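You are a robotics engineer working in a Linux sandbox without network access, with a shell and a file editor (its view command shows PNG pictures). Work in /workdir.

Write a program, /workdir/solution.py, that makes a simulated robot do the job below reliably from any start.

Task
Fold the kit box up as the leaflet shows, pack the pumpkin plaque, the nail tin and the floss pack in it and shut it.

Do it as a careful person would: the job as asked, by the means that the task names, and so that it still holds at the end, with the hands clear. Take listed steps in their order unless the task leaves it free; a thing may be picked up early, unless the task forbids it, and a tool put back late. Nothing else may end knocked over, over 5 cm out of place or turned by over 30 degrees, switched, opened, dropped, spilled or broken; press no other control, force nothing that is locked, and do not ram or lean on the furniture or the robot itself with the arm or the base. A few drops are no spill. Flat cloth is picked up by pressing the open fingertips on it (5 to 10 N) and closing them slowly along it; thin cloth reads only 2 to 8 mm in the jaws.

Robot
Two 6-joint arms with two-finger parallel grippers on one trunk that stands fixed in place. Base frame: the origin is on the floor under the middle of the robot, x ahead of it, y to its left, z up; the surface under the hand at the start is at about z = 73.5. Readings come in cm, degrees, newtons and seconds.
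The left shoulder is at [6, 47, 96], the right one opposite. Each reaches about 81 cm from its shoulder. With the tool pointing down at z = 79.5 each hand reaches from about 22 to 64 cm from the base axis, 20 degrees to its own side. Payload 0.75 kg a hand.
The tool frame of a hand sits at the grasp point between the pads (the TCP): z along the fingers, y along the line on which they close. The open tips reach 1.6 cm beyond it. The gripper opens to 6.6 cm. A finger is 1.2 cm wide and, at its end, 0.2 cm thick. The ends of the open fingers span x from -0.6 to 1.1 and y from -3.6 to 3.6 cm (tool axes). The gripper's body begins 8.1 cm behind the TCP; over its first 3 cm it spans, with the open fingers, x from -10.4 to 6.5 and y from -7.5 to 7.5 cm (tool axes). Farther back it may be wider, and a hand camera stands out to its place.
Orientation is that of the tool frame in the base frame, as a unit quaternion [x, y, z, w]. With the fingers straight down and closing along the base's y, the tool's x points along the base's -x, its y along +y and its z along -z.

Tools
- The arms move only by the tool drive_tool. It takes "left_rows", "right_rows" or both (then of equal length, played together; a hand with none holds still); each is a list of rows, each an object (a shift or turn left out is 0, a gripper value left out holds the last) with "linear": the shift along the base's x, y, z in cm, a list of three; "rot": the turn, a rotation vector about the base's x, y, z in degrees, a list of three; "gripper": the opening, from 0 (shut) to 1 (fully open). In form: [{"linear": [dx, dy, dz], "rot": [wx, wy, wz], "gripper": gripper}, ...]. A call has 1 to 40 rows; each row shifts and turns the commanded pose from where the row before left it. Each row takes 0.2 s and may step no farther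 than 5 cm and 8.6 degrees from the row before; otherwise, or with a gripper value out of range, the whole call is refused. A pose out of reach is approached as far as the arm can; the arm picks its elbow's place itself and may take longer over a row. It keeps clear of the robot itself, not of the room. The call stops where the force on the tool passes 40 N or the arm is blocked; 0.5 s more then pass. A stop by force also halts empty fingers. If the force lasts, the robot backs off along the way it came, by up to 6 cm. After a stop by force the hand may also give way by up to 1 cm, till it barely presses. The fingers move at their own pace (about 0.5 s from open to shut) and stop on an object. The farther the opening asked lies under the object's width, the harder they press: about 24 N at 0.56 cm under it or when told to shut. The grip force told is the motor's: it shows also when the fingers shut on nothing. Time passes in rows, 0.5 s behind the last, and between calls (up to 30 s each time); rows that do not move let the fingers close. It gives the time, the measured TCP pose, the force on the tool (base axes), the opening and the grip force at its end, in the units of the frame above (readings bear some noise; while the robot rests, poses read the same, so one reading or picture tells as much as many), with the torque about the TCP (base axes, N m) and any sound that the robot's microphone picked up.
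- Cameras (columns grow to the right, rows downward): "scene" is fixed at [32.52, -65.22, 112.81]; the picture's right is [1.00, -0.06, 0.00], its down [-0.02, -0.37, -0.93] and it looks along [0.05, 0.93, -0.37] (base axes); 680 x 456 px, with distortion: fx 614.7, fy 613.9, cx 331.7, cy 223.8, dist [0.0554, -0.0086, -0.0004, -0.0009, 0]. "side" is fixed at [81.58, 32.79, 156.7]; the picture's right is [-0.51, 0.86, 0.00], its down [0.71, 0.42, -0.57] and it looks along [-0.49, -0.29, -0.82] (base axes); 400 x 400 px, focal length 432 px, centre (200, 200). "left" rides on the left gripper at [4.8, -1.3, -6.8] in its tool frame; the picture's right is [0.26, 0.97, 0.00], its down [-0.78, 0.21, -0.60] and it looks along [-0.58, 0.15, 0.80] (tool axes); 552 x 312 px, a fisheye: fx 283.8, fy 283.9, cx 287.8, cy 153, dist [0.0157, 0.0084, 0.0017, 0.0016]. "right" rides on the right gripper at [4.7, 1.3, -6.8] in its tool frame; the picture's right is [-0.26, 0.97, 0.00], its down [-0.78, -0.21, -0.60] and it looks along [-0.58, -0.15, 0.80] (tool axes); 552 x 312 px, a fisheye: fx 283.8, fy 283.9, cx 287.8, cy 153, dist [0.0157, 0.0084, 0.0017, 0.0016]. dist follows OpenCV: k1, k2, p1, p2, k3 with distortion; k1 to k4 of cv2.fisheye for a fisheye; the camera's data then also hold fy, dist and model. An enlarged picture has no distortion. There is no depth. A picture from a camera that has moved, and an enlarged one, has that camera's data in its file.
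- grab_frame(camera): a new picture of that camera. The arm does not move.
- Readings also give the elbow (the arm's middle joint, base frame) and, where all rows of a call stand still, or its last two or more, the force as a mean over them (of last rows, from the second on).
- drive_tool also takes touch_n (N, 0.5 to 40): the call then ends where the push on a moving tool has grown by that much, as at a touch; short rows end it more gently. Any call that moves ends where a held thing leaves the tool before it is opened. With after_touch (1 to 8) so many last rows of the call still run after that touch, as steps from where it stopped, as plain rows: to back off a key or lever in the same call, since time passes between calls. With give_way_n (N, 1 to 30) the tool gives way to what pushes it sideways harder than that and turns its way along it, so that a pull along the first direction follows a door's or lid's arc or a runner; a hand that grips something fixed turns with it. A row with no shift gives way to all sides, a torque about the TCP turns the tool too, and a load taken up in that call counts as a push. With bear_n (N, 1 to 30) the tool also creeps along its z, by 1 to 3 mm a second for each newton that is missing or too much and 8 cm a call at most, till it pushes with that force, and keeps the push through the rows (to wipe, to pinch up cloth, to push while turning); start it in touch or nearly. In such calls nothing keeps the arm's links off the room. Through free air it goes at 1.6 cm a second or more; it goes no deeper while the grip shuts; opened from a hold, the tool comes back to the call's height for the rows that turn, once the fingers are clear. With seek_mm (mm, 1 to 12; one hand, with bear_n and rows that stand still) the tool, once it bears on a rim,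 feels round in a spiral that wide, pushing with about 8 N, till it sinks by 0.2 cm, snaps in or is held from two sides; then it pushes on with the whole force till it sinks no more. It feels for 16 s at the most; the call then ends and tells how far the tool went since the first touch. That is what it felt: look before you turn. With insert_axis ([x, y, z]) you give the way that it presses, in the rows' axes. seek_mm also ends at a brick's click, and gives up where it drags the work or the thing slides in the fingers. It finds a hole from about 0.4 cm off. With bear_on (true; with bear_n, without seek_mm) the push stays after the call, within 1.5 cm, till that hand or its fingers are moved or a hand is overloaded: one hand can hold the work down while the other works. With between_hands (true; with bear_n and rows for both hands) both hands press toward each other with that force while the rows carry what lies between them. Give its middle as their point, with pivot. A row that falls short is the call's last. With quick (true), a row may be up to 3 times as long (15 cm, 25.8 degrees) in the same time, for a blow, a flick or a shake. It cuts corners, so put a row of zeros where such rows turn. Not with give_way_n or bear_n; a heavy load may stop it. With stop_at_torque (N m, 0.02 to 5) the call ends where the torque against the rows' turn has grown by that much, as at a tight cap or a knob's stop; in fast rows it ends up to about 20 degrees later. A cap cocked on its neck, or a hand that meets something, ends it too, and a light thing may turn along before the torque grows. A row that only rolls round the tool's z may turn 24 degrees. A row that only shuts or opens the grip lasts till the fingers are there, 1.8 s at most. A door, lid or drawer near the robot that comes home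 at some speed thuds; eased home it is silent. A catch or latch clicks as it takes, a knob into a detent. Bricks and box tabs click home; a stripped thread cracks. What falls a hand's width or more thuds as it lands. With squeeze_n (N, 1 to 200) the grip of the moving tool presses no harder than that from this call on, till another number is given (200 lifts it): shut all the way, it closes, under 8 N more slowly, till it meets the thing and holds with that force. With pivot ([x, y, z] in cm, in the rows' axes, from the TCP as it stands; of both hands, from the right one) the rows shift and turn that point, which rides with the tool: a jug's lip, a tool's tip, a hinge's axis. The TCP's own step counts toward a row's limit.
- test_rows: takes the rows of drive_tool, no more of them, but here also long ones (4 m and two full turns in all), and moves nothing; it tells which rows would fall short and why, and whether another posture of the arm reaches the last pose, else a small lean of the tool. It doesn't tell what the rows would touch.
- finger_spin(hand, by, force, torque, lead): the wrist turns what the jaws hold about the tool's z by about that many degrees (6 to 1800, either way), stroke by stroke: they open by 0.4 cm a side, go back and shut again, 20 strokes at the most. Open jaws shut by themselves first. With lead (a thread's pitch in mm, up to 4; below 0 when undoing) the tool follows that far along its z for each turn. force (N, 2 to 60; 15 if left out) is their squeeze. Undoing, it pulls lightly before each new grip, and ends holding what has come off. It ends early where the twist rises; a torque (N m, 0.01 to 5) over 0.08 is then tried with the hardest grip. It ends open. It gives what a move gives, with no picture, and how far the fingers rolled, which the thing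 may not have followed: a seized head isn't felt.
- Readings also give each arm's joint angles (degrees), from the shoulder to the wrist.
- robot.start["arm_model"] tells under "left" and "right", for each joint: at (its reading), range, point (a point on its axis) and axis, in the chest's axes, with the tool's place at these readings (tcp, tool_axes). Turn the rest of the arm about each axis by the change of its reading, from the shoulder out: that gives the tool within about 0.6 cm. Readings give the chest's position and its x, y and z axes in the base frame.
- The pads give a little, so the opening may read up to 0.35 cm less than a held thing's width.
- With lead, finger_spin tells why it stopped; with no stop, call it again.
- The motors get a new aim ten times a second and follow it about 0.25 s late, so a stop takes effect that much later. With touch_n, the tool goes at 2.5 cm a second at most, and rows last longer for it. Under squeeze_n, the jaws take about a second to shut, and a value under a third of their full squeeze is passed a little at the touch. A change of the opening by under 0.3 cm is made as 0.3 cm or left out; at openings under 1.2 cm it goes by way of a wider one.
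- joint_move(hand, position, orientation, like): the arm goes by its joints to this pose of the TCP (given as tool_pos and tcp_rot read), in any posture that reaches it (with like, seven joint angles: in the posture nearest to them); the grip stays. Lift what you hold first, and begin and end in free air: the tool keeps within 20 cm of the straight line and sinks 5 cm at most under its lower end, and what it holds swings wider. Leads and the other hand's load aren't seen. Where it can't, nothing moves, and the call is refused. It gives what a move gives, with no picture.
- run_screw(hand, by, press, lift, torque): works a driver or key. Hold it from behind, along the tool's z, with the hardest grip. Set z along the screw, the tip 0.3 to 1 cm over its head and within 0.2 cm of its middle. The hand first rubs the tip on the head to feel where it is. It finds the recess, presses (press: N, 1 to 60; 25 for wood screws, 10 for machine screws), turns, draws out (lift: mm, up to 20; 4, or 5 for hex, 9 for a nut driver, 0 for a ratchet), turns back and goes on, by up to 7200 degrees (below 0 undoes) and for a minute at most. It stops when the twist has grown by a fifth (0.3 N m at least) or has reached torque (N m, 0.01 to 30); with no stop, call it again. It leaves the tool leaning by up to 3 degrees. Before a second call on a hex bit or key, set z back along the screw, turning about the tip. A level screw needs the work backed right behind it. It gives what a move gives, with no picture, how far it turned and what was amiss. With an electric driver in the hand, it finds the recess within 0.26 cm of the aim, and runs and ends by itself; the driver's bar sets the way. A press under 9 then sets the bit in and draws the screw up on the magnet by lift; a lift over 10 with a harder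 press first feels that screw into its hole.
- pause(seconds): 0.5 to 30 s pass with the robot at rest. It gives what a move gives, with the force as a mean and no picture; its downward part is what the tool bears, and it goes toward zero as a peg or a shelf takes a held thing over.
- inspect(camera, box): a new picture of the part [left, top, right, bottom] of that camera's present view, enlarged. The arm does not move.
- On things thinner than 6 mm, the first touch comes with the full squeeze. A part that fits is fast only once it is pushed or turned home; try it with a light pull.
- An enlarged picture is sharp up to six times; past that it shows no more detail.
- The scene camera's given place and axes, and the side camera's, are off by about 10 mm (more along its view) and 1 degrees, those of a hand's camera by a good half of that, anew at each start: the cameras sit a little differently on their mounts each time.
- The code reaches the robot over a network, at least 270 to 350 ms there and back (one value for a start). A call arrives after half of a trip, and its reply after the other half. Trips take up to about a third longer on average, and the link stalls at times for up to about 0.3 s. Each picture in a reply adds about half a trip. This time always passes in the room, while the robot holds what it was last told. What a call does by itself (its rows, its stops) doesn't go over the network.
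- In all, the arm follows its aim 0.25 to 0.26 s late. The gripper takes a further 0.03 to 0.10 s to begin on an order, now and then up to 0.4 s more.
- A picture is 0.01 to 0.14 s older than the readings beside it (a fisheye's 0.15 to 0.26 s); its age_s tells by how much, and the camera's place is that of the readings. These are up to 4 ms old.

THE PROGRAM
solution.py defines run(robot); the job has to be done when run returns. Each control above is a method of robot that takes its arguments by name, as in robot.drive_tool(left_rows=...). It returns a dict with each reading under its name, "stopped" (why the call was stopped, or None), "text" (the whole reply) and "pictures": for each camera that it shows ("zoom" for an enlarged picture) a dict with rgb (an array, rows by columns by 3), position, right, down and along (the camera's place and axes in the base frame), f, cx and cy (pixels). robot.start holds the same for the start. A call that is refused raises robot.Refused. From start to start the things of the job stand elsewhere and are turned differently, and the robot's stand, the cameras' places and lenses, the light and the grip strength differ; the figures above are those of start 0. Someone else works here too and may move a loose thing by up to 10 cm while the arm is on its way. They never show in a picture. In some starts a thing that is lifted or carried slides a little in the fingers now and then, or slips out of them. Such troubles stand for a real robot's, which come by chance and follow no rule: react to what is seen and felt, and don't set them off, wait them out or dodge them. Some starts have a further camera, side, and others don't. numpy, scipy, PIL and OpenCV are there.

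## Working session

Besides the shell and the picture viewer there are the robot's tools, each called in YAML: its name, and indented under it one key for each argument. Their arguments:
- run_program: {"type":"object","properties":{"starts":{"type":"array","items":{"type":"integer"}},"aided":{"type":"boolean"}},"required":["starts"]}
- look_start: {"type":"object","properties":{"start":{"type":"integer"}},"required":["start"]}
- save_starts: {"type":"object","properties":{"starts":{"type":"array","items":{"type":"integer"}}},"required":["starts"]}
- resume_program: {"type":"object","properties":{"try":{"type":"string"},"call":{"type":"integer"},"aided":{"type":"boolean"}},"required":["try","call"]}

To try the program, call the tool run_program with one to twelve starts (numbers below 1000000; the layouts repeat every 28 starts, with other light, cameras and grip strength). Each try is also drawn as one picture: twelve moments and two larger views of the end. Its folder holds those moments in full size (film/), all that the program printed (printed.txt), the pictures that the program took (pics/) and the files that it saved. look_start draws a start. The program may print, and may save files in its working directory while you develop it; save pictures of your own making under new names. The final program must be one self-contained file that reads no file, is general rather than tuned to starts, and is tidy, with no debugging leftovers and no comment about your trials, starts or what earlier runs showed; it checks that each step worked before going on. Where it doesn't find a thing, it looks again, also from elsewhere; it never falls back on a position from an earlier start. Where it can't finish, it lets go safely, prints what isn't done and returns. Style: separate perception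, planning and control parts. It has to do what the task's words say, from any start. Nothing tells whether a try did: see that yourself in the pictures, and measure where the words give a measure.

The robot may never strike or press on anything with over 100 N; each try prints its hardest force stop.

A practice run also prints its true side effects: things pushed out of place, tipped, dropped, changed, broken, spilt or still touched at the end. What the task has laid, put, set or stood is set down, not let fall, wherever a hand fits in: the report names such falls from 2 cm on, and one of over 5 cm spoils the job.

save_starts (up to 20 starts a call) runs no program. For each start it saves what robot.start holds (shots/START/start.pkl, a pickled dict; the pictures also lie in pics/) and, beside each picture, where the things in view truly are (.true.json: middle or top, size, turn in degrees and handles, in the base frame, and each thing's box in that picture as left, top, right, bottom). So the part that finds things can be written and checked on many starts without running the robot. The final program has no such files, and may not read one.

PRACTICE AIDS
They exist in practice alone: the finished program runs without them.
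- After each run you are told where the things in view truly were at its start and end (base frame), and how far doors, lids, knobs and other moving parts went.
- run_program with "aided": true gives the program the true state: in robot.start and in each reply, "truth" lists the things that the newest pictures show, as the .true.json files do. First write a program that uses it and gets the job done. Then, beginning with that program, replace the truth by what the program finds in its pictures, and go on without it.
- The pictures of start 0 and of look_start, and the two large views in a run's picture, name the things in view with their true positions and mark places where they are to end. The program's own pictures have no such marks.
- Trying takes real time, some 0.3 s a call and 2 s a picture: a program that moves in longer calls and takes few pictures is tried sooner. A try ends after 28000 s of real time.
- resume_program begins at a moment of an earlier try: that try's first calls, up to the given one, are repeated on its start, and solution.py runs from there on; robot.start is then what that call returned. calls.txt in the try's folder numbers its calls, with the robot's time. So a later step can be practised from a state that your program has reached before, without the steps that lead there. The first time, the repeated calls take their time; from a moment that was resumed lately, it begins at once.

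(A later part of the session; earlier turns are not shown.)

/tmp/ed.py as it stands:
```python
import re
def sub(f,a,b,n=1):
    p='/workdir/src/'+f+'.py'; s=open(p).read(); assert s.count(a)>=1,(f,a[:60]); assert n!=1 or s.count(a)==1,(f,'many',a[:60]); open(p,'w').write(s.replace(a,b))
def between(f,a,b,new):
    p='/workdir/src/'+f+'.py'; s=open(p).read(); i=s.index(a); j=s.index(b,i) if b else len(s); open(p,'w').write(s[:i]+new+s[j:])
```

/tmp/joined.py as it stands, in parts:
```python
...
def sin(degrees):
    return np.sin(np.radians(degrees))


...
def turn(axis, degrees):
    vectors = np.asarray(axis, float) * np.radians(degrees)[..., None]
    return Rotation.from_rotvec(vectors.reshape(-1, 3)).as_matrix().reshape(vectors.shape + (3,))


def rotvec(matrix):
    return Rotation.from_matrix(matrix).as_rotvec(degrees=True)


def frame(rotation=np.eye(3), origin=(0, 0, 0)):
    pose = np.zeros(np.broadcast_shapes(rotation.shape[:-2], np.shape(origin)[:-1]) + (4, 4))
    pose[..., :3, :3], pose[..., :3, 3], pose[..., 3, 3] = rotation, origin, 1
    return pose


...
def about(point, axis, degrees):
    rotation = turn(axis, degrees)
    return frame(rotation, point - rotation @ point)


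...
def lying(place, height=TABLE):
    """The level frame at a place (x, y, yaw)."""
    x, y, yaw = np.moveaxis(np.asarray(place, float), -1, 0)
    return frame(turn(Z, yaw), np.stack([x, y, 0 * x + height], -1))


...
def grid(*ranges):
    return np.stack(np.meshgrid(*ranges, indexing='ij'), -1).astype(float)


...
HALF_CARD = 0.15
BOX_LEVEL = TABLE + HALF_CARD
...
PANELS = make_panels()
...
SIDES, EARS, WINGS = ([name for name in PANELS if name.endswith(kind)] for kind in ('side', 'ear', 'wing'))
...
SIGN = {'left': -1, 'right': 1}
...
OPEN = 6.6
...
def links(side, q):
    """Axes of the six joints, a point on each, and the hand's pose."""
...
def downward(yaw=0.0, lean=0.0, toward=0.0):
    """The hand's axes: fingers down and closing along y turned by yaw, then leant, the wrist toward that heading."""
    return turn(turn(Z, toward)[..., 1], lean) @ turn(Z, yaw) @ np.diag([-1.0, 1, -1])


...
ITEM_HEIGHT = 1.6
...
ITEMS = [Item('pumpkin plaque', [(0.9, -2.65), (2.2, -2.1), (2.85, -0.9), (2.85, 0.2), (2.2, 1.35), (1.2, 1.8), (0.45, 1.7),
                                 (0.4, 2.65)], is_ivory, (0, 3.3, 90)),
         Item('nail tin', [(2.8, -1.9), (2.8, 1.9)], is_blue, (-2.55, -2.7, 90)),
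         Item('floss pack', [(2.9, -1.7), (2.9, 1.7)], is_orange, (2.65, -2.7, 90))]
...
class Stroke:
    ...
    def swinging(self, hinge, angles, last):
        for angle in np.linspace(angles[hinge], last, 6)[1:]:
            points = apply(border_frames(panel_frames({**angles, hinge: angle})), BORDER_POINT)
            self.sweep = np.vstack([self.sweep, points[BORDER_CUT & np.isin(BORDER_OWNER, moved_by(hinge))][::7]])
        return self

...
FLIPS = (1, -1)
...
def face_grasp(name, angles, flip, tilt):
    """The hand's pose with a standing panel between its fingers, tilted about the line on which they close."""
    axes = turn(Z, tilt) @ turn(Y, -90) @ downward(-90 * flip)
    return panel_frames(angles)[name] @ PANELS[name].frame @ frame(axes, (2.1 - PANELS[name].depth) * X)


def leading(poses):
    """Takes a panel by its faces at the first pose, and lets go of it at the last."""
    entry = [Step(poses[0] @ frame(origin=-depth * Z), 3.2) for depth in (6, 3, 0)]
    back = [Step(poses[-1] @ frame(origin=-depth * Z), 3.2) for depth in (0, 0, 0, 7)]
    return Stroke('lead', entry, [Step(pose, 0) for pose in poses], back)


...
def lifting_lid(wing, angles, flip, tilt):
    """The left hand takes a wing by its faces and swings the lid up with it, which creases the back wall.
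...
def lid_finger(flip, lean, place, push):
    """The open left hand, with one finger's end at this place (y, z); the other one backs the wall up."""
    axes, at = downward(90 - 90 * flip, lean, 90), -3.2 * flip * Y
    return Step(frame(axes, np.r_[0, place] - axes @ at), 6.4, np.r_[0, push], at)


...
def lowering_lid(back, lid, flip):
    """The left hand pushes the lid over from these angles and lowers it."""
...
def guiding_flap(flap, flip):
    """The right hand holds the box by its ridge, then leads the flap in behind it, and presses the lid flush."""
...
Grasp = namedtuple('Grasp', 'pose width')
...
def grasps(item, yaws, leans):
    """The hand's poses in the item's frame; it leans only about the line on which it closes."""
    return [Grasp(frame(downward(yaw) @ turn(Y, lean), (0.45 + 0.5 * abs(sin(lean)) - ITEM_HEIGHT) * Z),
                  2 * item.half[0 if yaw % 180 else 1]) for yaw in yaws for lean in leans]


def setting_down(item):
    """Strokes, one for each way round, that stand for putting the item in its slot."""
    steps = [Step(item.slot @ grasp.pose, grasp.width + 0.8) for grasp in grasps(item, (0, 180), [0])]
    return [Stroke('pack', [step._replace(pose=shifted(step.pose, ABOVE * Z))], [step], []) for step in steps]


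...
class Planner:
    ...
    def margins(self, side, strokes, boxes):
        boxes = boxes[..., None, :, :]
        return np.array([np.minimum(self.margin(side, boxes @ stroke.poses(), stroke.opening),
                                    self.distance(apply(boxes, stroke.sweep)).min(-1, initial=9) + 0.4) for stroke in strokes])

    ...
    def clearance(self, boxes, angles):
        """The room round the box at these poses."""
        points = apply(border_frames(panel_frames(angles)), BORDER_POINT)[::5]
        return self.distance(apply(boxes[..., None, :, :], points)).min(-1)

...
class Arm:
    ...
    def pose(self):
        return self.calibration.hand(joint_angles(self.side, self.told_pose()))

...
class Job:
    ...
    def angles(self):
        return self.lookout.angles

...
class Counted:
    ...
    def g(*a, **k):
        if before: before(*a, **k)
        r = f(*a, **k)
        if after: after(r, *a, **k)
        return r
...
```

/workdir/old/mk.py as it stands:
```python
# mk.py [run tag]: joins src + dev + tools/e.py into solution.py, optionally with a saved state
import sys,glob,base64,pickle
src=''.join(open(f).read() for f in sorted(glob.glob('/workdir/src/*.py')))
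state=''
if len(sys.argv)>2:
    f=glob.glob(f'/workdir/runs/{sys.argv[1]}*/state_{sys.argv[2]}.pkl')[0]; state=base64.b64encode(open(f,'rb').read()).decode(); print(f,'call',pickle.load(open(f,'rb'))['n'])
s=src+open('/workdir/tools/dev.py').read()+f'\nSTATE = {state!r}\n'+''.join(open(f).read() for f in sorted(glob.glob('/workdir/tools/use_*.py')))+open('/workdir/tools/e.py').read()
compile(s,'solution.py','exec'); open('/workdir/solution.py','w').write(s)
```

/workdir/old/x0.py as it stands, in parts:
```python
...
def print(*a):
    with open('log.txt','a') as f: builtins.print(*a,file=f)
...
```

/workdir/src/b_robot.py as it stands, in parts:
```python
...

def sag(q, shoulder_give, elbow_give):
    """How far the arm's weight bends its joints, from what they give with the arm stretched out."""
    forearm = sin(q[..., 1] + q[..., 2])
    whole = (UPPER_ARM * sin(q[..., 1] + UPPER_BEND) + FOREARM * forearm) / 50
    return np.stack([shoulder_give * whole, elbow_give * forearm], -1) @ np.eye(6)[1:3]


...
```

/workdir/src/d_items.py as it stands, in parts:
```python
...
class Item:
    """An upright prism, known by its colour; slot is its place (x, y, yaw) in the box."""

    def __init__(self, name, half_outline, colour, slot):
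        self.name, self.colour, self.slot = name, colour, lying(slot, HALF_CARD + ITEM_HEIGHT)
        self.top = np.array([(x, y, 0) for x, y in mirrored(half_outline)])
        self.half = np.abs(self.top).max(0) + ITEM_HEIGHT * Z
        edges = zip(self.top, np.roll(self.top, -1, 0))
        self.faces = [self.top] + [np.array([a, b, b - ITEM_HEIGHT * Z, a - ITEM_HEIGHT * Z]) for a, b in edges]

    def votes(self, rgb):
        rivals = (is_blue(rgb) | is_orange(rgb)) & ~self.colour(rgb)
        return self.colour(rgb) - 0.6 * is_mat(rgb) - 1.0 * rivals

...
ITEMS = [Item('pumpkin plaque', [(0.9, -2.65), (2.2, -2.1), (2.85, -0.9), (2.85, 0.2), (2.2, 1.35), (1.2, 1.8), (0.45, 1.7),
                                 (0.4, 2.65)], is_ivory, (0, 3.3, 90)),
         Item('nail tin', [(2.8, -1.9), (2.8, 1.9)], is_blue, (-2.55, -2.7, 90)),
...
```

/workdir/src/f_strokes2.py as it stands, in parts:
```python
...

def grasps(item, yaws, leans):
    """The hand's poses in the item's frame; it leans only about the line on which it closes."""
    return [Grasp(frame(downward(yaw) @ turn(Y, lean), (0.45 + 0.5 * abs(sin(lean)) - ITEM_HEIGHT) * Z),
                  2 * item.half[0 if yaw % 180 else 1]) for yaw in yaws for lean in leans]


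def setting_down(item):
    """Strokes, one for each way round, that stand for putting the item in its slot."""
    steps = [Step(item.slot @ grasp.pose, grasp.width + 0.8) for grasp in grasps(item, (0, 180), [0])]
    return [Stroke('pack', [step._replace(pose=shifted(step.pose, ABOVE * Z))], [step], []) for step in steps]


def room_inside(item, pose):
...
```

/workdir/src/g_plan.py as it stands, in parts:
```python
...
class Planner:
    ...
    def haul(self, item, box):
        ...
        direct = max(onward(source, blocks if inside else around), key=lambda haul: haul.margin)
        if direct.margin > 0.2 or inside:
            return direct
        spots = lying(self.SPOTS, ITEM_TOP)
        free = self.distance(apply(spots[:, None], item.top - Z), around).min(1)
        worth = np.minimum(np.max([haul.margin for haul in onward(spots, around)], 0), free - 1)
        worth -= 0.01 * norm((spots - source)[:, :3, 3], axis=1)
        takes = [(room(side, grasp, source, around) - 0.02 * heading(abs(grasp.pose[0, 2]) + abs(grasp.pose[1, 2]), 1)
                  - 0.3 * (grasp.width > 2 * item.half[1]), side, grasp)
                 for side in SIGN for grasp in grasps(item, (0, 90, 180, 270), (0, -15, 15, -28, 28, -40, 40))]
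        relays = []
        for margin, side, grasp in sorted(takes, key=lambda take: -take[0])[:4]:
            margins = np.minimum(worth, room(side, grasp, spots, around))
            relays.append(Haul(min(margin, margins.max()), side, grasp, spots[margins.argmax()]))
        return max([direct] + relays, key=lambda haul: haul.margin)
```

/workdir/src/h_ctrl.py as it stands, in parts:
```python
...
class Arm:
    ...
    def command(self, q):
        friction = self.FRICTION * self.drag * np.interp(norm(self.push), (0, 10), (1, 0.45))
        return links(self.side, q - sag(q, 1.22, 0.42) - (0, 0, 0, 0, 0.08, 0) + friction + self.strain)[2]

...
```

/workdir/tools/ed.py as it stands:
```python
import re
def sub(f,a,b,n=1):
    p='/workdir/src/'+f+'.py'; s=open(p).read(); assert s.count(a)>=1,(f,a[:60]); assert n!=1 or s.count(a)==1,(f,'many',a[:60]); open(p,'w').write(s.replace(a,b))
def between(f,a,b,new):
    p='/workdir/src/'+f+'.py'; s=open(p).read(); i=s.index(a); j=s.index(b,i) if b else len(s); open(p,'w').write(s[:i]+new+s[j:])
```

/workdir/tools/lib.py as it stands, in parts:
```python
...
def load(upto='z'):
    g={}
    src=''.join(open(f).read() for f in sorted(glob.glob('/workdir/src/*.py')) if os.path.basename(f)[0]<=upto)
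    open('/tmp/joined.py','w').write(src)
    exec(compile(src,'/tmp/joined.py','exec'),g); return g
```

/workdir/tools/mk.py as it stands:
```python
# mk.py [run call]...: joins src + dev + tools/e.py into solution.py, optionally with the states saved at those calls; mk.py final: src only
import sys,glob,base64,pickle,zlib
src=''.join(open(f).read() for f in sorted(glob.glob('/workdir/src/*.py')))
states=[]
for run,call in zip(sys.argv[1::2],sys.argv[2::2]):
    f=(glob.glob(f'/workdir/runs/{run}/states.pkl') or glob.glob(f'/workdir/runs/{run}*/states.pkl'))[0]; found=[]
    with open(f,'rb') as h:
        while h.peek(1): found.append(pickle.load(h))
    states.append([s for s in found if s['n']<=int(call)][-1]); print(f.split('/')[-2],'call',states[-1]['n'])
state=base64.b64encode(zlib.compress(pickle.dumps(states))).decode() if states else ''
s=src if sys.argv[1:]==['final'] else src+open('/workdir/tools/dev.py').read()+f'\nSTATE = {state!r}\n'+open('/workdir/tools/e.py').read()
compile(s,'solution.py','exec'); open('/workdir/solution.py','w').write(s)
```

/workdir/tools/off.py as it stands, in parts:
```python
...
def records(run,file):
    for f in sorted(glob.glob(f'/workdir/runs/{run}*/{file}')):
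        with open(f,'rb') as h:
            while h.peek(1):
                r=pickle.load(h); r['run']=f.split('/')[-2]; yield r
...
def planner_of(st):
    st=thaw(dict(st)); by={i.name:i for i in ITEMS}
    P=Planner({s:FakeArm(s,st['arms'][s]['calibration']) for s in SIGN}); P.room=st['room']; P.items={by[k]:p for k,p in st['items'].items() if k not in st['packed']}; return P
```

```bash
cd /workdir && cat > /tmp/s1.py <<'E'
sts={}
for r in records('090','states.pkl'): sts[r['run']]=r
for name in ['090_start15','090_start8','090_start6','090_start2','090_start5']:
    st=sts[name]; P=planner_of(st); P.items={}
    ang={**st['angles'],'back':0,'lid':0,'flap':63,'left wing':97,'right wing':97}
    places=grid(np.arange(24,50,1.5),np.arange(0,36,2),np.arange(-40,85,8)); boxes=lying(places,BOX_LEVEL)
    clear=P.clearance(boxes,ang)
    low=P.margins('left',[lowering_lid(44,0,f) for f in FLIPS],boxes).max(0); gu=P.margins('right',[guiding_flap(63,f) for f in FLIPS],boxes).max(0)
    rest=np.minimum(np.minimum(low,gu),clear)
    out=[]
    for S,tilts in ((0,(38,24,50)),(0,(38,)),(.25,(27,)),(.15,(36,24))):
        lifting_lid.__globals__['SLIP']=S
        li=P.margins('left',[lifting_lid(w,ang,f,t) for w in WINGS for f in FLIPS for t in tilts],boxes).max(0)
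        m=np.minimum(li,rest); out.append(f'{m.max():.1f} {(m>1).sum()} {(m>0).sum()} {places.reshape(-1,3)[m.argmax()]}')
    print(name,f'rest {rest.max():.1f} {(rest>1).sum()} {(rest>0).sum()}',*out,sep=' | ')
E
OMP_NUM_THREADS=2 tools/py /tmp/s1.py; grep -n "place\|STOP\|WITHDRAW\|TRACE" runs/090_start15/log.txt | tail -22 | cut -c1-170
```

```text
090_start15 | rest 0.8 0 33 | 0.0 0 1 [33.  4.  0.] | -0.3 0 0 [31.5  8.   0. ] | 0.2 0 6 [36.  6.  8.] | 0.5 0 8 [25.5 12.   0. ]
090_start8 | rest 3.7 233 413 | 3.7 165 304 [40.5 12.   0. ] | 2.9 91 208 [37.5 18.   0. ] | 3.5 150 300 [40.5 12.   0. ] | 3.6 163 301 [40.5 12.   0. ]
090_start6 | rest 2.9 129 274 | 2.5 60 174 [34.5  8.   0. ] | 2.0 23 100 [31.5 16.   8. ] | 2.5 69 177 [34.5  8.   0. ] | 2.4 73 179 [34.5  8.   0. ]
090_start2 | rest 2.3 131 245 | 1.7 25 112 [31.5 10.   8. ] | 1.6 2 26 [31.5 14.   8. ] | 2.0 34 117 [33. 14.  8.] | 2.3 34 117 [33. 12.  8.]
090_start5 | rest 3.5 300 517 | 3.5 183 366 [34.5 18.   8. ] | 3.1 89 227 [33. 20.  8.] | 3.4 176 360 [42. 14.  0.] | 3.5 176 361 [34.5 18.   8. ]
128:721 WITHDRAW Trouble('a move fell short: row 4 (row 4: joint 2 at its end (1 is at the shoulder); short by 0.6 cm and 0.0 degrees)')
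134:728 TRACE
136:730 WITHDRAW Trouble('a move fell short: row 5 (row 5: joint 2 at its end (1 is at the shoulder); short by 0.5 cm and 0.0 degrees)')
142:737 TRACE
155:751 TRACE
167:764 TRACE
177:775 place [34.6 12.0 24.6] -> [34.6 18.0 16.6] 0.2 -> 5.6 4.2
182:786 TRACE
199:807 TRACE
201:809 WITHDRAW Trouble('a move fell short: row 5 (row 5: joint 2 at its end (1 is at the shoulder); short by 0.5 cm and 0.0 degrees)')
207:818 TRACE
209:820 WITHDRAW Trouble('a move fell short: row 5 (row 5: joint 2 at its end (1 is at the shoulder); short by 0.5 cm and 0.0 degrees)')
215:829 TRACE
229:845 TRACE
241:859 place [34.7 17.5 15.5] -> [37.7 3.5 -16.5] -1.8 -> 4.4 3.6
246:880 place [38.1 3.3 -16.1] -> [36.6 7.3 7.9] -9.9 -> -0.3 -0.3
248:887 place [36.4 6.8 6.1] -> [34.9 6.8 6.1] -1.2 -> -0.0 -0.0
250:894 place [35.4 6.9 5.9] -> [35.4 6.9 5.9] -0.7 -> -0.7 -0.7
253:900 TRACE back lid flap left wing right wing left back ear right back ear m0.1 m-0.2 m4.3
258:908 WITHDRAW Trouble('a move fell short: row 4 (row 4: joint 5 at its end (1 is at the shoulder); short by 0.4 cm and 1.0 degrees)')
259:926 WITHDRAW Trouble('the box is not as expected')
261:937 WITHDRAW Trouble('the box is not as expected')
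```

```bash
cd /workdir && PYTHONPATH=tools python3 - <<'E'
from ed import *
between('f_strokes2','SLIP = 0.25','def lid_finger(','''def lifting_lid(wing, angles, flip, tilt):
    """The left hand takes a wing by its faces and swings the lid up with it, which creases the back wall."""
    grasp = face_grasp(wing, angles, flip, tilt * np.sign(PANELS[wing].hinge[0]))
    way = np.r_[np.linspace(angles['back'], 92, 19), np.linspace(92, 55, 9)[1:]] - angles['back']
    return leading([about(PANELS['back'].hinge, X, angle) @ grasp for angle in way]).swinging('back', angles, 92)


''')
import pickle,glob
s=pickle.load(open(sorted(glob.glob('shots/*/start.pkl'))[0],'rb'))
for side in ('left','right'): print([ (j['range'],round(j['at'],1)) for j in s['arm_model'][side]['joints']] if 'joints' in s['arm_model'][side] else s['arm_model'][side])
E
cat src/e_calib.py; grep -h "fell short" runs/090*/log.txt | grep -v force | cut -c1-200 | sed 's/^[0-9]* //' | sort | uniq -c | sort -rn | head -20
```

```text
{'at': [50.76, 10.13, 0.0, 80.05, -0.02, 90.86, 50.51], 'range': [[-175.0, 175.0], [-104.0, 70.0], [0.0, 0.0], [2.0, 178.0], [-175.0, 175.0], [-105.0, 126.0], [-175.0, 175.0]], 'point': [[6.0, 47.0, -4.81], [6.0, 47.0, 0.0], [6.0, 47.0, 0.0], [13.04, 38.37, 28.49], [25.7, 22.89, 28.42], [32.02, 15.14, 28.39], [31.91, 15.29, 17.92]], 'axis': [[0.0, 0.0, -1.0], [0.7745, 0.6326, 0.0], [0.0, 0.0, 0.0], [0.7745, 0.6326, 0.0], [-0.6326, 0.7745, 0.0031], [0.7745, 0.6326, 0.0003], [0.0112, -0.0142, 0.9998]], 'slides': [False, False, False, False, False, False, False], 'tcp': [31.81, 15.42, 8.42], 'tool_axes': [[-0.9999, 0.0035, 0.0105], [0.0036, 0.9999, 0.0142], [-0.0104, 0.0142, -0.9998]]}
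{'at': [42.46, 14.36, 0.0, 81.72, -0.06, 84.9, 42.22], 'range': [[-175.0, 175.0], [-104.0, 70.0], [0.0, 0.0], [2.0, 178.0], [-175.0, 175.0], [-105.0, 126.0], [-175.0, 175.0]], 'point': [[6.0, -47.0, -4.8], [6.0, -47.0, 0.0], [6.0, -47.0, 0.0], [15.74, -38.08, 27.59], [30.42, -24.66, 25.47], [37.75, -17.94, 24.41], [37.63, -18.07, 13.94]], 'axis': [[0.0, 0.0, 1.0], [-0.6751, 0.7377, 0.0], [0.0, 0.0, 0.0], [-0.6751, 0.7377, 0.0], [0.7336, 0.6713, -0.1058], [-0.6752, 0.7376, -0.0011], [-0.0118, -0.0122, -0.9999]], 'slides': [False, False, False, False, False, False, False], 'tcp': [37.52, -18.19, 4.44], 'tool_axes': [[-0.9999, -0.0035, 0.0111], [-0.0036, 0.9999, -0.0122], [-0.011, -0.0122, -0.9999]]}


# ---------------------------------------------------------------- the errors of an arm and its camera
Sighting = namedtuple('Sighting', 'q box weight')


class Calibration:
    """Errors of the joints' readings (6), the camera's mount (6), the arm's height (1) and its sag (2).

    The anchor ties the arm's frame to that of the other arm.
    """
    SPREAD = np.array([0.01, 1, 1, 2.5, 2, 2] + [0.7] * 3 + [0.6] * 3 + [0.2, 0.4, 0.4])

    def __init__(self, side, told_lens, errors=np.zeros(15), anchor=np.eye(4)):
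        self.side, self.told_lens, self.errors, self.anchor = side, told_lens, errors, anchor
        self.lens, self.stand = told_lens @ twist(errors[6:12]), anchor @ frame(origin=errors[12] * Z)

    def anchored(self, shift):
        return Calibration(self.side, self.told_lens, self.errors, shift @ self.anchor)

    def offsets(self, q):
        return self.errors[:6] + sag(q, *self.errors[13:])

    def hand(self, q):
        """The hand's true pose at these readings."""
        return self.stand @ links(self.side, q + self.offsets(q))[2]

    def readings(self, hand):
        q = joint_angles(self.side, inv(self.stand) @ hand)
        return q - self.offsets(q)

    def joints_of(self, view):
        return joint_angles(self.side, view.told @ inv(self.told_lens))

    def place_camera(self, view, margin=5):
        """Give the view its camera's true pose, and hide the robot in it."""
        view.camera = self.hand(self.joints_of(view)) @ self.lens
        view.hide_fingers(self.lens, view.opening, margin)
        view.hide_beam()
        return view

    def sighting(self, view, fit):
        """The blank's pose in the camera's frame, with a matrix that weighs the errors of the camera's pose."""
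        box = inv(view.camera) @ fit.box
        carry = np.stack([untwist(box @ twist(1e-4 * e) @ inv(box)) for e in np.eye(6)], 1) * 1e4
        covariance = carry @ fit.covariance[:6, :6] @ carry.T + np.diag([0.06] * 3 + [0.12] * 3) ** 2
        return Sighting(self.joints_of(view), box, np.linalg.cholesky(inv(covariance)).T)

    def finger_pixels(self, view):
        points, ways = finger_outline()
        pixels, ahead = (view.pixels(apply(inv(self.lens), p)) for p in (points, points + 0.01 * ways))
        return pixels, unit(ahead - pixels) @ [[0, -1], [1, 0]]

    def finger_edges(self, view, reach):
        """Where the picture goes from dark finger to bright ground near each point of the outline."""
        pixels, across = self.finger_pixels(view)
        steps = np.arange(-reach, reach + 0.1, 0.25)
        brightness = view.sample(pixels[:, None] + across[:, None] * steps[:, None]).mean(-1)
        return pixels + across * steps[ndimage.gaussian_filter1d(brightness, 3, order=1).argmax(1)][:, None]

    def refined(self, sightings, box, fingers=None):
        """The calibration and the blank's pose that explain the sightings, and each sighting's misfit.

        fingers is a view of the open fingers against a bright ground.
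        """
        def unpack(x):
            return Calibration(self.side, self.told_lens, x[:15], self.anchor), box @ lying(x[15:], 0)

        def misses(x, edges):
            trial, pose = unpack(x)
            cameras = trial.hand(np.array([s.q for s in sightings])) @ trial.lens
            parts = [s.weight @ untwist(inv(camera) @ pose @ inv(s.box)) for s, camera in zip(sightings, cameras)]
            if edges is not None:
                pixels, across = trial.finger_pixels(fingers)
                parts.append(np.sum((pixels - edges) * across, 1) / 0.7)
            return np.concatenate(parts + [x / np.r_[self.SPREAD, 5, 5, 10]])

        x = np.r_[self.errors, 0, 0, 0]
        for reach in (None, None, None) if fingers is None else (None, 14, 14, 10, 6, 4, 3):
            edges = reach and unpack(x)[0].finger_edges(fingers, reach)
            miss, step = misses(x, edges), 0 * x
            jacobian = np.stack([misses(x + 1e-4 * e, edges) - miss for e in np.eye(18)], 1) * 1e4
            for scale in (np.inf, 8, 4, 3, 2):
                weight = 1 / (1 + ((miss + jacobian @ step) / scale) ** 2)
                weight[-18:] = 1
                step = -np.linalg.solve(jacobian.T @ (jacobian * weight[:, None]), jacobian.T @ (weight * miss))
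            x = x + step
        return *unpack(x), norm(misses(x, None)[:-18].reshape(-1, 6), axis=1)
      3 WITHDRAW Trouble('a move fell short: row 5 (row 5: joint 2 at its end (1 is at the shoulder); short by 0.5 cm and 0.0 degrees)')
      1 WITHDRAW Trouble('a move fell short: stopped in row 8 (left hand): the held thing left the tool; the commanded pose is now the measured one')
      1 WITHDRAW Trouble('a move fell short: stopped in row 6 (right hand): the held thing left the tool; the commanded pose is now the measured one')
      1 WITHDRAW Trouble('a move fell short: stopped in row 13 (right hand): the arm was blocked (hand on something outside); the commanded pose is now the measured on
      1 WITHDRAW Trouble('a move fell short: row 4 (row 4: joint 5 at its end (1 is at the shoulder); short by 0.4 cm and 1.0 degrees)')
      1 WITHDRAW Trouble('a move fell short: row 4 (row 4: joint 2 at its end (1 is at the shoulder); short by 0.6 cm and 0.0 degrees)')
```

```bash
cd /workdir && PYTHONPATH=tools python3 - <<'E'
from ed import *
between('f_strokes2','def grasps(','def setting_down(','''def grasps(item, yaws, leans):
    """The hand's poses in the item's frame; it leans only about the line on which it closes."""
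    found = []
    for yaw in yaws:
        reach = item.top @ downward(yaw)[:, 1]
        middle = np.mean([item.top[np.abs(reach - end) < 0.1].mean(0) for end in (reach.min(), reach.max())], 0)
        found += [Grasp(frame(downward(yaw) @ turn(Y, lean), middle + (0.45 + 0.5 * abs(sin(lean)) - ITEM_HEIGHT) * Z),
                        np.ptp(reach)) for lean in leans if np.ptp(reach) < OPEN - 0.7]
    return found


''')
sub('g_plan',"- 0.3 * (grasp.width > 2 * item.half[1]), side, grasp)\n                 for side in SIGN for grasp in grasps(item, (0, 90, 180, 270), (0, -15, 15, -28, 28, -40, 40))]",
"- 0.3 * (grasp.width > 2 * item.half[1] + 0.1), side, grasp)\n                 for side in SIGN for grasp in grasps(item, item.grips, (0, -15, 15, -28, 28, -40, 40))]")
sub('d_items','''slot is its place (x, y, yaw) in the box."""

    def __init__(self, name, half_outline, colour, slot):
        self.name, self.colour, self.slot = name, colour, lying(slot, HALF_CARD + ITEM_HEIGHT)
''','''slot is its place (x, y, yaw) in the box, grips the yaws of a hand on it."""

    def __init__(self, name, half_outline, colour, slot, grips=(0, 90)):
        self.name, self.colour, self.slot = name, colour, lying(slot, HALF_CARD + ITEM_HEIGHT)
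        self.grips = np.add.outer((0, 180), grips).ravel()
''')
sub('d_items',"is_ivory, (0, 3.3, 90)),","is_ivory, (0, 3.3, 90), (0, 60, 90, 120)),")
sub('b_robot','''def sag(q,''','''def within_ranges(side, q):
    """These joint angles, brought within their ranges by tilting the hand about its end."""
    low, high = np.array([(-173, -102, 14, -173, -103, -173), (173, 68.8, 176, 173, 124.5, 173)])
    goal = links(side, q)[2][:3, 3]
    for _ in range(4 * np.any((q < low) | (q > high))):
        q = np.clip(q, low, high)
        axes, points, hand = links(side, q)
        levers = np.cross(axes, hand[:3, 3] - points) * ((q > low) & (q < high))[:, None]
        q = q + np.degrees(levers @ np.linalg.solve(levers.T @ levers + 20 * np.eye(3), goal - hand[:3, 3]))
    return np.clip(q, low, high)


def sag(q,''')
sub('h_ctrl',"        return links(self.side, q - sag(q, 1.22, 0.42) - (0, 0, 0, 0, 0.08, 0) + friction + self.strain)[2]",
"        q = q - sag(q, 1.22, 0.42) - (0, 0, 0, 0, 0.08, 0) + friction + self.strain\n        return links(self.side, within_ranges(self.side, q))[2]")
E
cat > /tmp/s1.py <<'E'
for q in ([30,71,30,0,70,10],[30,74,24,10,60,10],[30,30,80,30,130,10],[30,30,80,30,100,178]):
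    q=np.array(q,float); r=within_ranges('left',q); a,b=links('left',q)[2],links('left',r)[2]; print(r,(b-a)[:3,3],norm(rotvec(b[:3,:3]@a[:3,:3].T)).round(1))
for i in ITEMS: print([(g.pose[:3,3].round(2).tolist(),round(g.width,2)) for g in grasps(i,i.grips[:4],[0])])
E
tools/py /tmp/s1.py; (time OMP_NUM_THREADS=1 tools/py tools/dry.py 0 6 13 10) 2>&1 | cut -c1-600
```

```text
[30.   68.8  34.6  -0.01 66.39 10.01] [-0.  0.  0.] 1.2
[30.58 68.8  35.15  8.72 51.25 10.  ] [-0.  0.  0.] 3.1
[ 29.23  25.82  82.7   29.15 124.5    9.97] [ 0. -0. -0.] 7.2
[ 29.97  30.01  80.01  29.98 100.   173.  ] [ 0. -0. -0.] 5.0
[([0.0, 0.0, -1.15], np.float64(5.3)), ([0.0, -0.36, -1.15], np.float64(5.54)), ([0.0, -0.35, -1.15], np.float64(5.7)), ([0.0, -0.36, -1.15], np.float64(5.54))]
[([0.0, 0.0, -1.15], np.float64(3.8)), ([0.0, 0.0, -1.15], np.float64(5.6)), ([0.0, 0.0, -1.15], np.float64(3.8)), ([0.0, 0.0, -1.15], np.float64(5.6))]
[([0.0, 0.0, -1.15], np.float64(3.4)), ([0.0, 0.0, -1.15], np.float64(5.8)), ([0.0, 0.0, -1.15], np.float64(3.4)), ([0.0, 0.0, -1.15], np.float64(5.8))]
start0 route-0.8 route-0.8 lead1.2[44. 13. -7.] route-0.3 lead2.0[38. 19. 41.] lead2.0[ 40.  21. -31.] lead4.1[40. 19. 17.] CREASE 2.7 2.5[40. 19.  1.] FRONT 3.5 2.6[40. 19.  1.] lead5.5[40. 19.  1.] lead1.2[ 41.  19. -23.] | lead0.9[49.  3. 41.] HAUL 2.2 0.0 2.4[44. 13. 41.] lead5.8[44. 13. 41.] LID [4.3 4.4] 4.3[40. 13.  1.] 118
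start10 slide2.6[33. 26. 10.] lead1.6[42. 24. 10.] lead1.6[ 46.  32. -22.] lead1.2[43. 24. 26.] CREASE 1.3 1.0[36. 26.  2.] FRONT 2.4 1.4[36. 26.  2.] lead2.9[36. 26.  2.] lead7.0[43. 18. 42.] lead5.4[49. 14.  2.] lead5.4[48. 16. 50.] | HAUL 1.6 2.3[49. 28.  2.] lead6.0[49. 28.  2.] LID [5.  4.7] 3.6[42. 16.  2.] 117
start6 lead3.6[34. 17. 38.] lead6.8[ 31.  15. -10.] lead1.1[34. 15. 14.] CREASE 2.8 1.8[37. 11. -2.] FRONT 2.8 2.6[37. 11. -2.] lead3.9[37. 11. -2.] lead3.7[ 36.   1. -18.] lead3.7[42.  5. 38.] | lead5.3[43.  7. 22.] HAUL -0.2 2.3 2.2[40. 17. 30.] lead6.3[40. 17. 30.] LID [2.2 1.8] 5.0[39.  9.  6.] 109
start13 lead0.9[32. 23. 54.] lead6.1[35. 23. 70.] lead5.8[32. 17. 78.] lead3.7[39. 17. 78.] CREASE -2.2 -2.5[36. 15. 30.] lead5.4[36. 15. 30.] FRONT 0.8 0.3[30. 11. -2.] lead0.5[30. 11. -2.] lead5.0[48. 21. 62.] lead5.0[41. 11. 38.] !press0.4 !press0.6 lead5.9[48. 23. 70.] lead5.0[47. 19. 62.] lead1.7[41. 11. 38.] !scoop-0.1 !hoist0.1 !press0.2 | lead4.5[29.  9. -2.] HAUL 0.8 2.5 0.9[38. 17. 30.] lead3.7[38. 17. 30.] LID [-2.8 -2.9] 4.4[36.  5. 14.] 204

real	3m27.359s
user	5m33.816s
sys	0m4.856s
```

```bash
cd /workdir && python3 tools/mk.py && cp -r src old/src_091
```

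```text
(no output)
```

run_program:
  starts: [10,11,13,14,16,17,18,19,20,21,22,23]
  aided: true

```text
start 10: the program ran to its end; ended at 2300 s after 866 calls; force stops 0; side effects: none; picture: runs/091_start10/film.png
truly, at the start (base frame, cm): kit box middle [32.1, 24.4, 73.6], turned 9.0 degrees; pumpkin plaque middle [46.7, -0.9, 74.3], turned 80.0 degrees; kit box inside top [32.1, 24.6, 73.8], turned 9.0 degrees; nail tin middle [21.8, -2.1, 74.3], turned 7.0 degrees; floss pack middle [31.1, -0.2, 74.3], turned -157.0 degrees; string pin middle [26.8, -8.6, 75.9], turned -90.0 degrees; string pin middle [30.8, -8.6, 75.9], turned -90.0 degrees; string pin middle [34.8, -8.6, 75.9], turned -90.0 degrees; string pin middle [26.8, -13.4, 75.9], turned -90.0 degrees; string pin middle [30.8, -13.4, 75.9], turned -90.0 degrees; string pin middle [38.8, -8.6, 75.9], turned -90.0 degrees; string pin middle [34.8, -13.4, 75.9], turned -90.0 degrees; string pin middle [38.8, -13.4, 75.9], turned -90.0 degrees; string pin middle [42.8, -8.6, 75.9], turned -90.0 degrees; pin holder middle [34.8, -11.0, 74.5], turned -90.0 degrees; kit box back wall middle [30.6, 34.6, 73.6], turned to -0.0 degrees (shut 90.0, open 0.0)
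truly, at the end (base frame, cm): kit box middle [43.3, 13.9, 73.6], turned -4.0 degrees; pumpkin plaque middle [43.6, 17.2, 74.6], turned 89.0 degrees; kit box inside top [43.3, 14.0, 73.8], turned -4.0 degrees; nail tin middle [40.4, 11.2, 74.6], turned -94.0 degrees; floss pack middle [45.8, 11.0, 74.6], turned -93.0 degrees; stem cutout middle [30.5, -46.4, 74.1], turned -20.0 degrees; leaf cutout middle [40.8, -47.0, 74.1], turned 70.0 degrees; string-art panel middle [36.8, -29.0, 74.9], turned -90.0 degrees; kit box left back ear middle [39.0, 21.5, 76.3], turned to 89.5 degrees (shut 90.0, open 0.0); kit box back wall middle [43.8, 21.6, 76.3], turned to 87.7 degrees (shut 90.0, open 0.0); kit box left lid wing middle [36.3, 14.8, 76.7], turned to 96.2 degrees (shut 90.0, open 0.0); kit box left side middle [35.6, 14.4, 76.3], turned to 89.7 degrees (shut 90.0, open 0.0); kit box lid middle [43.3, 14.6, 78.7], turned to 94.0 degrees (shut 90.0, open 0.0); kit box right back ear middle [48.5, 20.9, 76.3], turned to 89.5 degrees (shut 90.0, open 0.0); string pin middle [26.8, -13.4, 75.9], turned -90.0 degrees; string pin middle [30.8, -13.4, 75.9], turned -90.0 degrees
truly, parts that move: kit box back wall turns from 90 (shut) to 0 (open) degrees: -0 at the start, -1.7 to 90.6 on the way, 87.7 at the end; kit box right back ear turns from 90 (shut) to 0 (open) degrees: 0 at the start, -16 to 172 on the way, 89.5 at the end; kit box right side turns from 90 (shut) to 0 (open) degrees: -0 at the start, -0 to 144.3 on the way, 89.6 at the end; kit box left back ear turns from 90 (shut) to 0 (open) degrees: 0 at the start, -18.9 to 171.7 on the way, 89.5 at the end; kit box left side turns from 90 (shut) to 0 (open) degrees: -0 at the start, -0 to 145.6 on the way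, 89.7 at the end; kit box lid turns from 90 (shut) to 0 (open) degrees: 0 at the start, -0.7 to 94 on the way, 94 at the end; kit box front wall turns from 90 (shut) to 0 (open) degrees: -0 at the start, -1.3 to 90.5 on the way, 89.5 at the end; kit box right lid wing turns from 90 (shut) to 0 (open) degrees: 0 at the start, 0 to 171.9 on the way, 92.5 at the end

start 11: the program ran to its end; ended at 2455 s after 895 calls; force stops 0; side effects: none; picture: runs/091_start11/film.png
truly, at the start (base frame, cm): kit box middle [26.6, 12.5, 73.6], turned -19.0 degrees; pumpkin plaque middle [49.6, -9.9, 74.3], turned -47.0 degrees; kit box inside top [26.6, 12.6, 73.8], turned -19.0 degrees; nail tin middle [28.3, -13.3, 74.3], turned -1.0 degrees; floss pack middle [38.7, -10.6, 74.3], turned 24.0 degrees; string pin middle [38.8, -18.6, 75.9], turned -90.0 degrees; string pin middle [34.8, -18.6, 75.9], turned -90.0 degrees; string pin middle [38.8, -23.4, 75.9], turned -90.0 degrees; string pin middle [34.8, -23.4, 75.9], turned -90.0 degrees; string pin middle [42.8, -18.6, 75.9], turned -90.0 degrees; string pin middle [30.8, -18.6, 75.9], turned -90.0 degrees; string pin middle [42.8, -23.4, 75.9], turned -90.0 degrees; string pin middle [30.8, -23.4, 75.9], turned -90.0 degrees; pin holder middle [34.8, -21.0, 74.5], turned -90.0 degrees; string pin middle [26.8, -18.6, 75.9], turned -90.0 degrees; string pin middle [26.8, -23.4, 75.9], turned -90.0 degrees
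truly, at the end (base frame, cm): kit box middle [41.7, 11.3, 73.6], turned 0.0 degrees; pumpkin plaque middle [42.0, 14.3, 74.6], turned 95.0 degrees; kit box inside top [41.7, 11.5, 73.8], turned 0.0 degrees; nail tin middle [39.2, 8.8, 74.6], turned -90.0 degrees; floss pack middle [44.4, 8.6, 74.6], turned 92.0 degrees; string-art panel middle [36.8, -39.0, 74.9], turned -90.0 degrees; stem cutout middle [30.5, -56.4, 74.1], turned -20.0 degrees; string pin middle [26.8, -23.4, 75.9], turned -90.0 degrees; string pin middle [30.8, -23.4, 75.9], turned -90.0 degrees; string pin middle [34.8, -23.4, 75.9], turned -90.0 degrees; string pin middle [38.8, -23.4, 75.9], turned -90.0 degrees; leaf cutout middle [40.8, -57.0, 74.1], turned 70.0 degrees; string pin middle [26.8, -18.6, 75.9], turned -90.0 degrees; string pin middle [30.8, -18.6, 75.9], turned -90.0 degrees; string pin middle [42.8, -23.4, 75.9], turned -90.0 degrees; kit box left back ear middle [37.0, 18.6, 76.3], turned to 91.3 degrees (shut 90.0, open 0.0)
truly, parts that move: kit box right side turns from 90 (shut) to 0 (open) degrees: -0 at the start, -0 to 142.2 on the way, 89.5 at the end; kit box back wall turns from 90 (shut) to 0 (open) degrees: -0 at the start, -1.8 to 90.5 on the way, 87.8 at the end; kit box right back ear turns from 90 (shut) to 0 (open) degrees: 0 at the start, -11.4 to 172 on the way, 91.3 at the end; kit box front wall turns from 90 (shut) to 0 (open) degrees: -0 at the start, -0.1 to 90.5 on the way, 89.5 at the end; kit box right front ear turns from 90 (shut) to 0 (open) degrees: -0 at the start, -11.3 to 164.9 on the way, 89.6 at the end; kit box left side turns from 90 (shut) to 0 (open) degrees: -0 at the start, -0 to 143.7 on the way, 89.5 at the end; kit box wall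 top turns from 90 (shut) to 0 (open) degrees: -0 at the start, -0 to 86.9 on the way, 86.2 at the end; kit box lid turns from 90 (shut) to 0 (open) degrees: 0 at the start, -0.7 to 92.5 on the way, 92.5 at the end

start 13: the program ran to its end; ended at 1519 s after 515 calls; force stops 0; side effects: none; picture: runs/091_start13/film.png
truly, at the start (base frame, cm): kit box middle [32.6, 22.6, 73.6], turned 54.0 degrees; pumpkin plaque middle [59.3, 14.0, 74.3], turned 17.0 degrees; kit box inside top [32.5, 22.7, 73.8], turned 54.0 degrees; nail tin middle [31.5, -1.8, 74.3], turned 175.0 degrees; floss pack middle [48.1, 2.2, 74.3], turned 32.0 degrees; leaflet middle [45.9, 47.5, 86.8], turned -29.0 degrees; kit box right side middle [38.8, 30.9, 73.6], turned to -0.0 degrees (shut 90.0, open 0.0); kit box right front ear middle [47.0, 24.8, 73.6], turned to -0.0 degrees (shut 90.0, open 0.0); kit box right back ear middle [30.5, 36.9, 73.6], turned to 0.0 degrees (shut 90.0, open 0.0); kit box front wall middle [40.9, 16.4, 73.6], turned to -0.0 degrees (shut 90.0, open 0.0); kit box wall top middle [43.3, 14.6, 73.6], turned to -0.0 degrees (shut 90.0, open 0.0); kit box inner wall middle [45.7, 12.9, 73.6], turned to -0.0 degrees (shut 90.0, open 0.0); string pin middle [46.2, -8.3, 75.9], turned -45.0 degrees; kit box back wall middle [24.3, 28.7, 73.6], turned to -0.0 degrees (shut 90.0, open 0.0); kit box left front ear middle [34.8, 8.2, 73.6], turned to -0.0 degrees (shut 90.0, open 0.0); string pin middle [49.1, -5.5, 75.9], turned -45.0 degrees
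truly, at the end (base frame, cm): kit box middle [38.0, 18.3, 73.7], turned 71.0 degrees; pumpkin plaque middle [62.4, 14.2, 74.3], turned 10.0 degrees; kit box inside top [37.9, 18.4, 73.8], turned 71.0 degrees; nail tin middle [31.5, -1.8, 74.3], turned 175.0 degrees; floss pack middle [48.1, 2.2, 74.3], turned 32.0 degrees; leaflet middle [45.9, 47.5, 86.8], turned -29.0 degrees; kit box right lid wing middle [21.6, 33.6, 73.7], turned to 0.4 degrees (shut 90.0, open 0.0); kit box right back ear middle [32.1, 25.6, 76.6], turned to 77.8 degrees (shut 90.0, open 0.0); kit box right side middle [40.6, 25.8, 76.3], turned to 84.7 degrees (shut 90.0, open 0.0); kit box lid middle [19.0, 24.7, 73.6], turned to 0.0 degrees (shut 90.0, open 0.0); kit box back wall middle [28.2, 21.6, 73.7], turned to -0.0 degrees (shut 90.0, open 0.0); kit box left back ear middle [28.4, 16.0, 76.6], turned to 68.7 degrees (shut 90.0, open 0.0); kit box lid flap middle [10.1, 27.7, 73.7], turned to 0.0 degrees (shut 90.0, open 0.0); kit box right front ear middle [46.6, 20.7, 76.6], turned to 90.1 degrees (shut 90.0, open 0.0); kit box left lid wing middle [15.7, 16.1, 73.7], turned to 0.1 degrees (shut 90.0, open 0.0); kit box left side middle [35.5, 10.8, 76.3], turned to 83.6 degrees (shut 90.0, open 0.0)
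truly, parts that move: kit box right side turns from 90 (shut) to 0 (open) degrees: -0 at the start, -0 to 146.4 on the way, 84.7 at the end; kit box right front ear turns from 90 (shut) to 0 (open) degrees: -0 at the start, -19.7 to 162.9 on the way, 90.1 at the end; kit box right back ear turns from 90 (shut) to 0 (open) degrees: 0 at the start, -19.8 to 143.5 on the way, 77.8 at the end; kit box front wall turns from 90 (shut) to 0 (open) degrees: -0 at the start, -0.1 to 1.7 on the way, 0.1 at the end; kit box wall top turns from 90 (shut) to 0 (open) degrees: -0 at the start, -0.1 to 13.6 on the way, 0.2 at the end; kit box inner wall turns from 90 (shut) to 0 (open) degrees: -0 at the start, -0.5 to 48.5 on the way, 21.7 at the end; kit box back wall turns from 90 (shut) to 0 (open) degrees: -0 at the start, -0.1 to 0.4 on the way, -0 at the end; kit box left front ear turns from 90 (shut) to 0 (open) degrees: -0 at the start, -15.2 to 165.5 on the way, 89.5 at the end

start 14: the program ran to its end; ended at 2406 s after 895 calls; force stops 0; side effects: none; picture: runs/091_start14/film.png
truly, at the start (base frame, cm): kit box middle [28.5, 9.0, 73.6], turned -8.0 degrees; pumpkin plaque middle [46.6, -11.5, 74.3], turned -92.0 degrees; kit box inside top [28.5, 9.1, 73.8], turned -8.0 degrees; nail tin middle [21.2, -15.1, 74.3], turned -31.0 degrees; floss pack middle [37.4, -16.4, 74.3], turned -5.0 degrees; kit box right back ear middle [40.0, 17.7, 73.6], turned to 0.0 degrees (shut 90.0, open 0.0); kit box back wall middle [29.8, 19.2, 73.6], turned to -0.0 degrees (shut 90.0, open 0.0); kit box right side middle [38.7, 7.6, 73.6], turned to -0.0 degrees (shut 90.0, open 0.0); string pin middle [34.8, -23.6, 75.9], turned -90.0 degrees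; string pin middle [38.8, -23.6, 75.9], turned -90.0 degrees; string pin middle [30.8, -23.6, 75.9], turned -90.0 degrees; kit box right lid wing middle [40.4, 28.0, 73.6], turned to 0.0 degrees (shut 90.0, open 0.0); string pin middle [42.8, -23.6, 75.9], turned -90.0 degrees; string pin middle [34.8, -28.4, 75.9], turned -90.0 degrees; string pin middle [38.8, -28.4, 75.9], turned -90.0 degrees; string pin middle [30.8, -28.4, 75.9], turned -90.0 degrees
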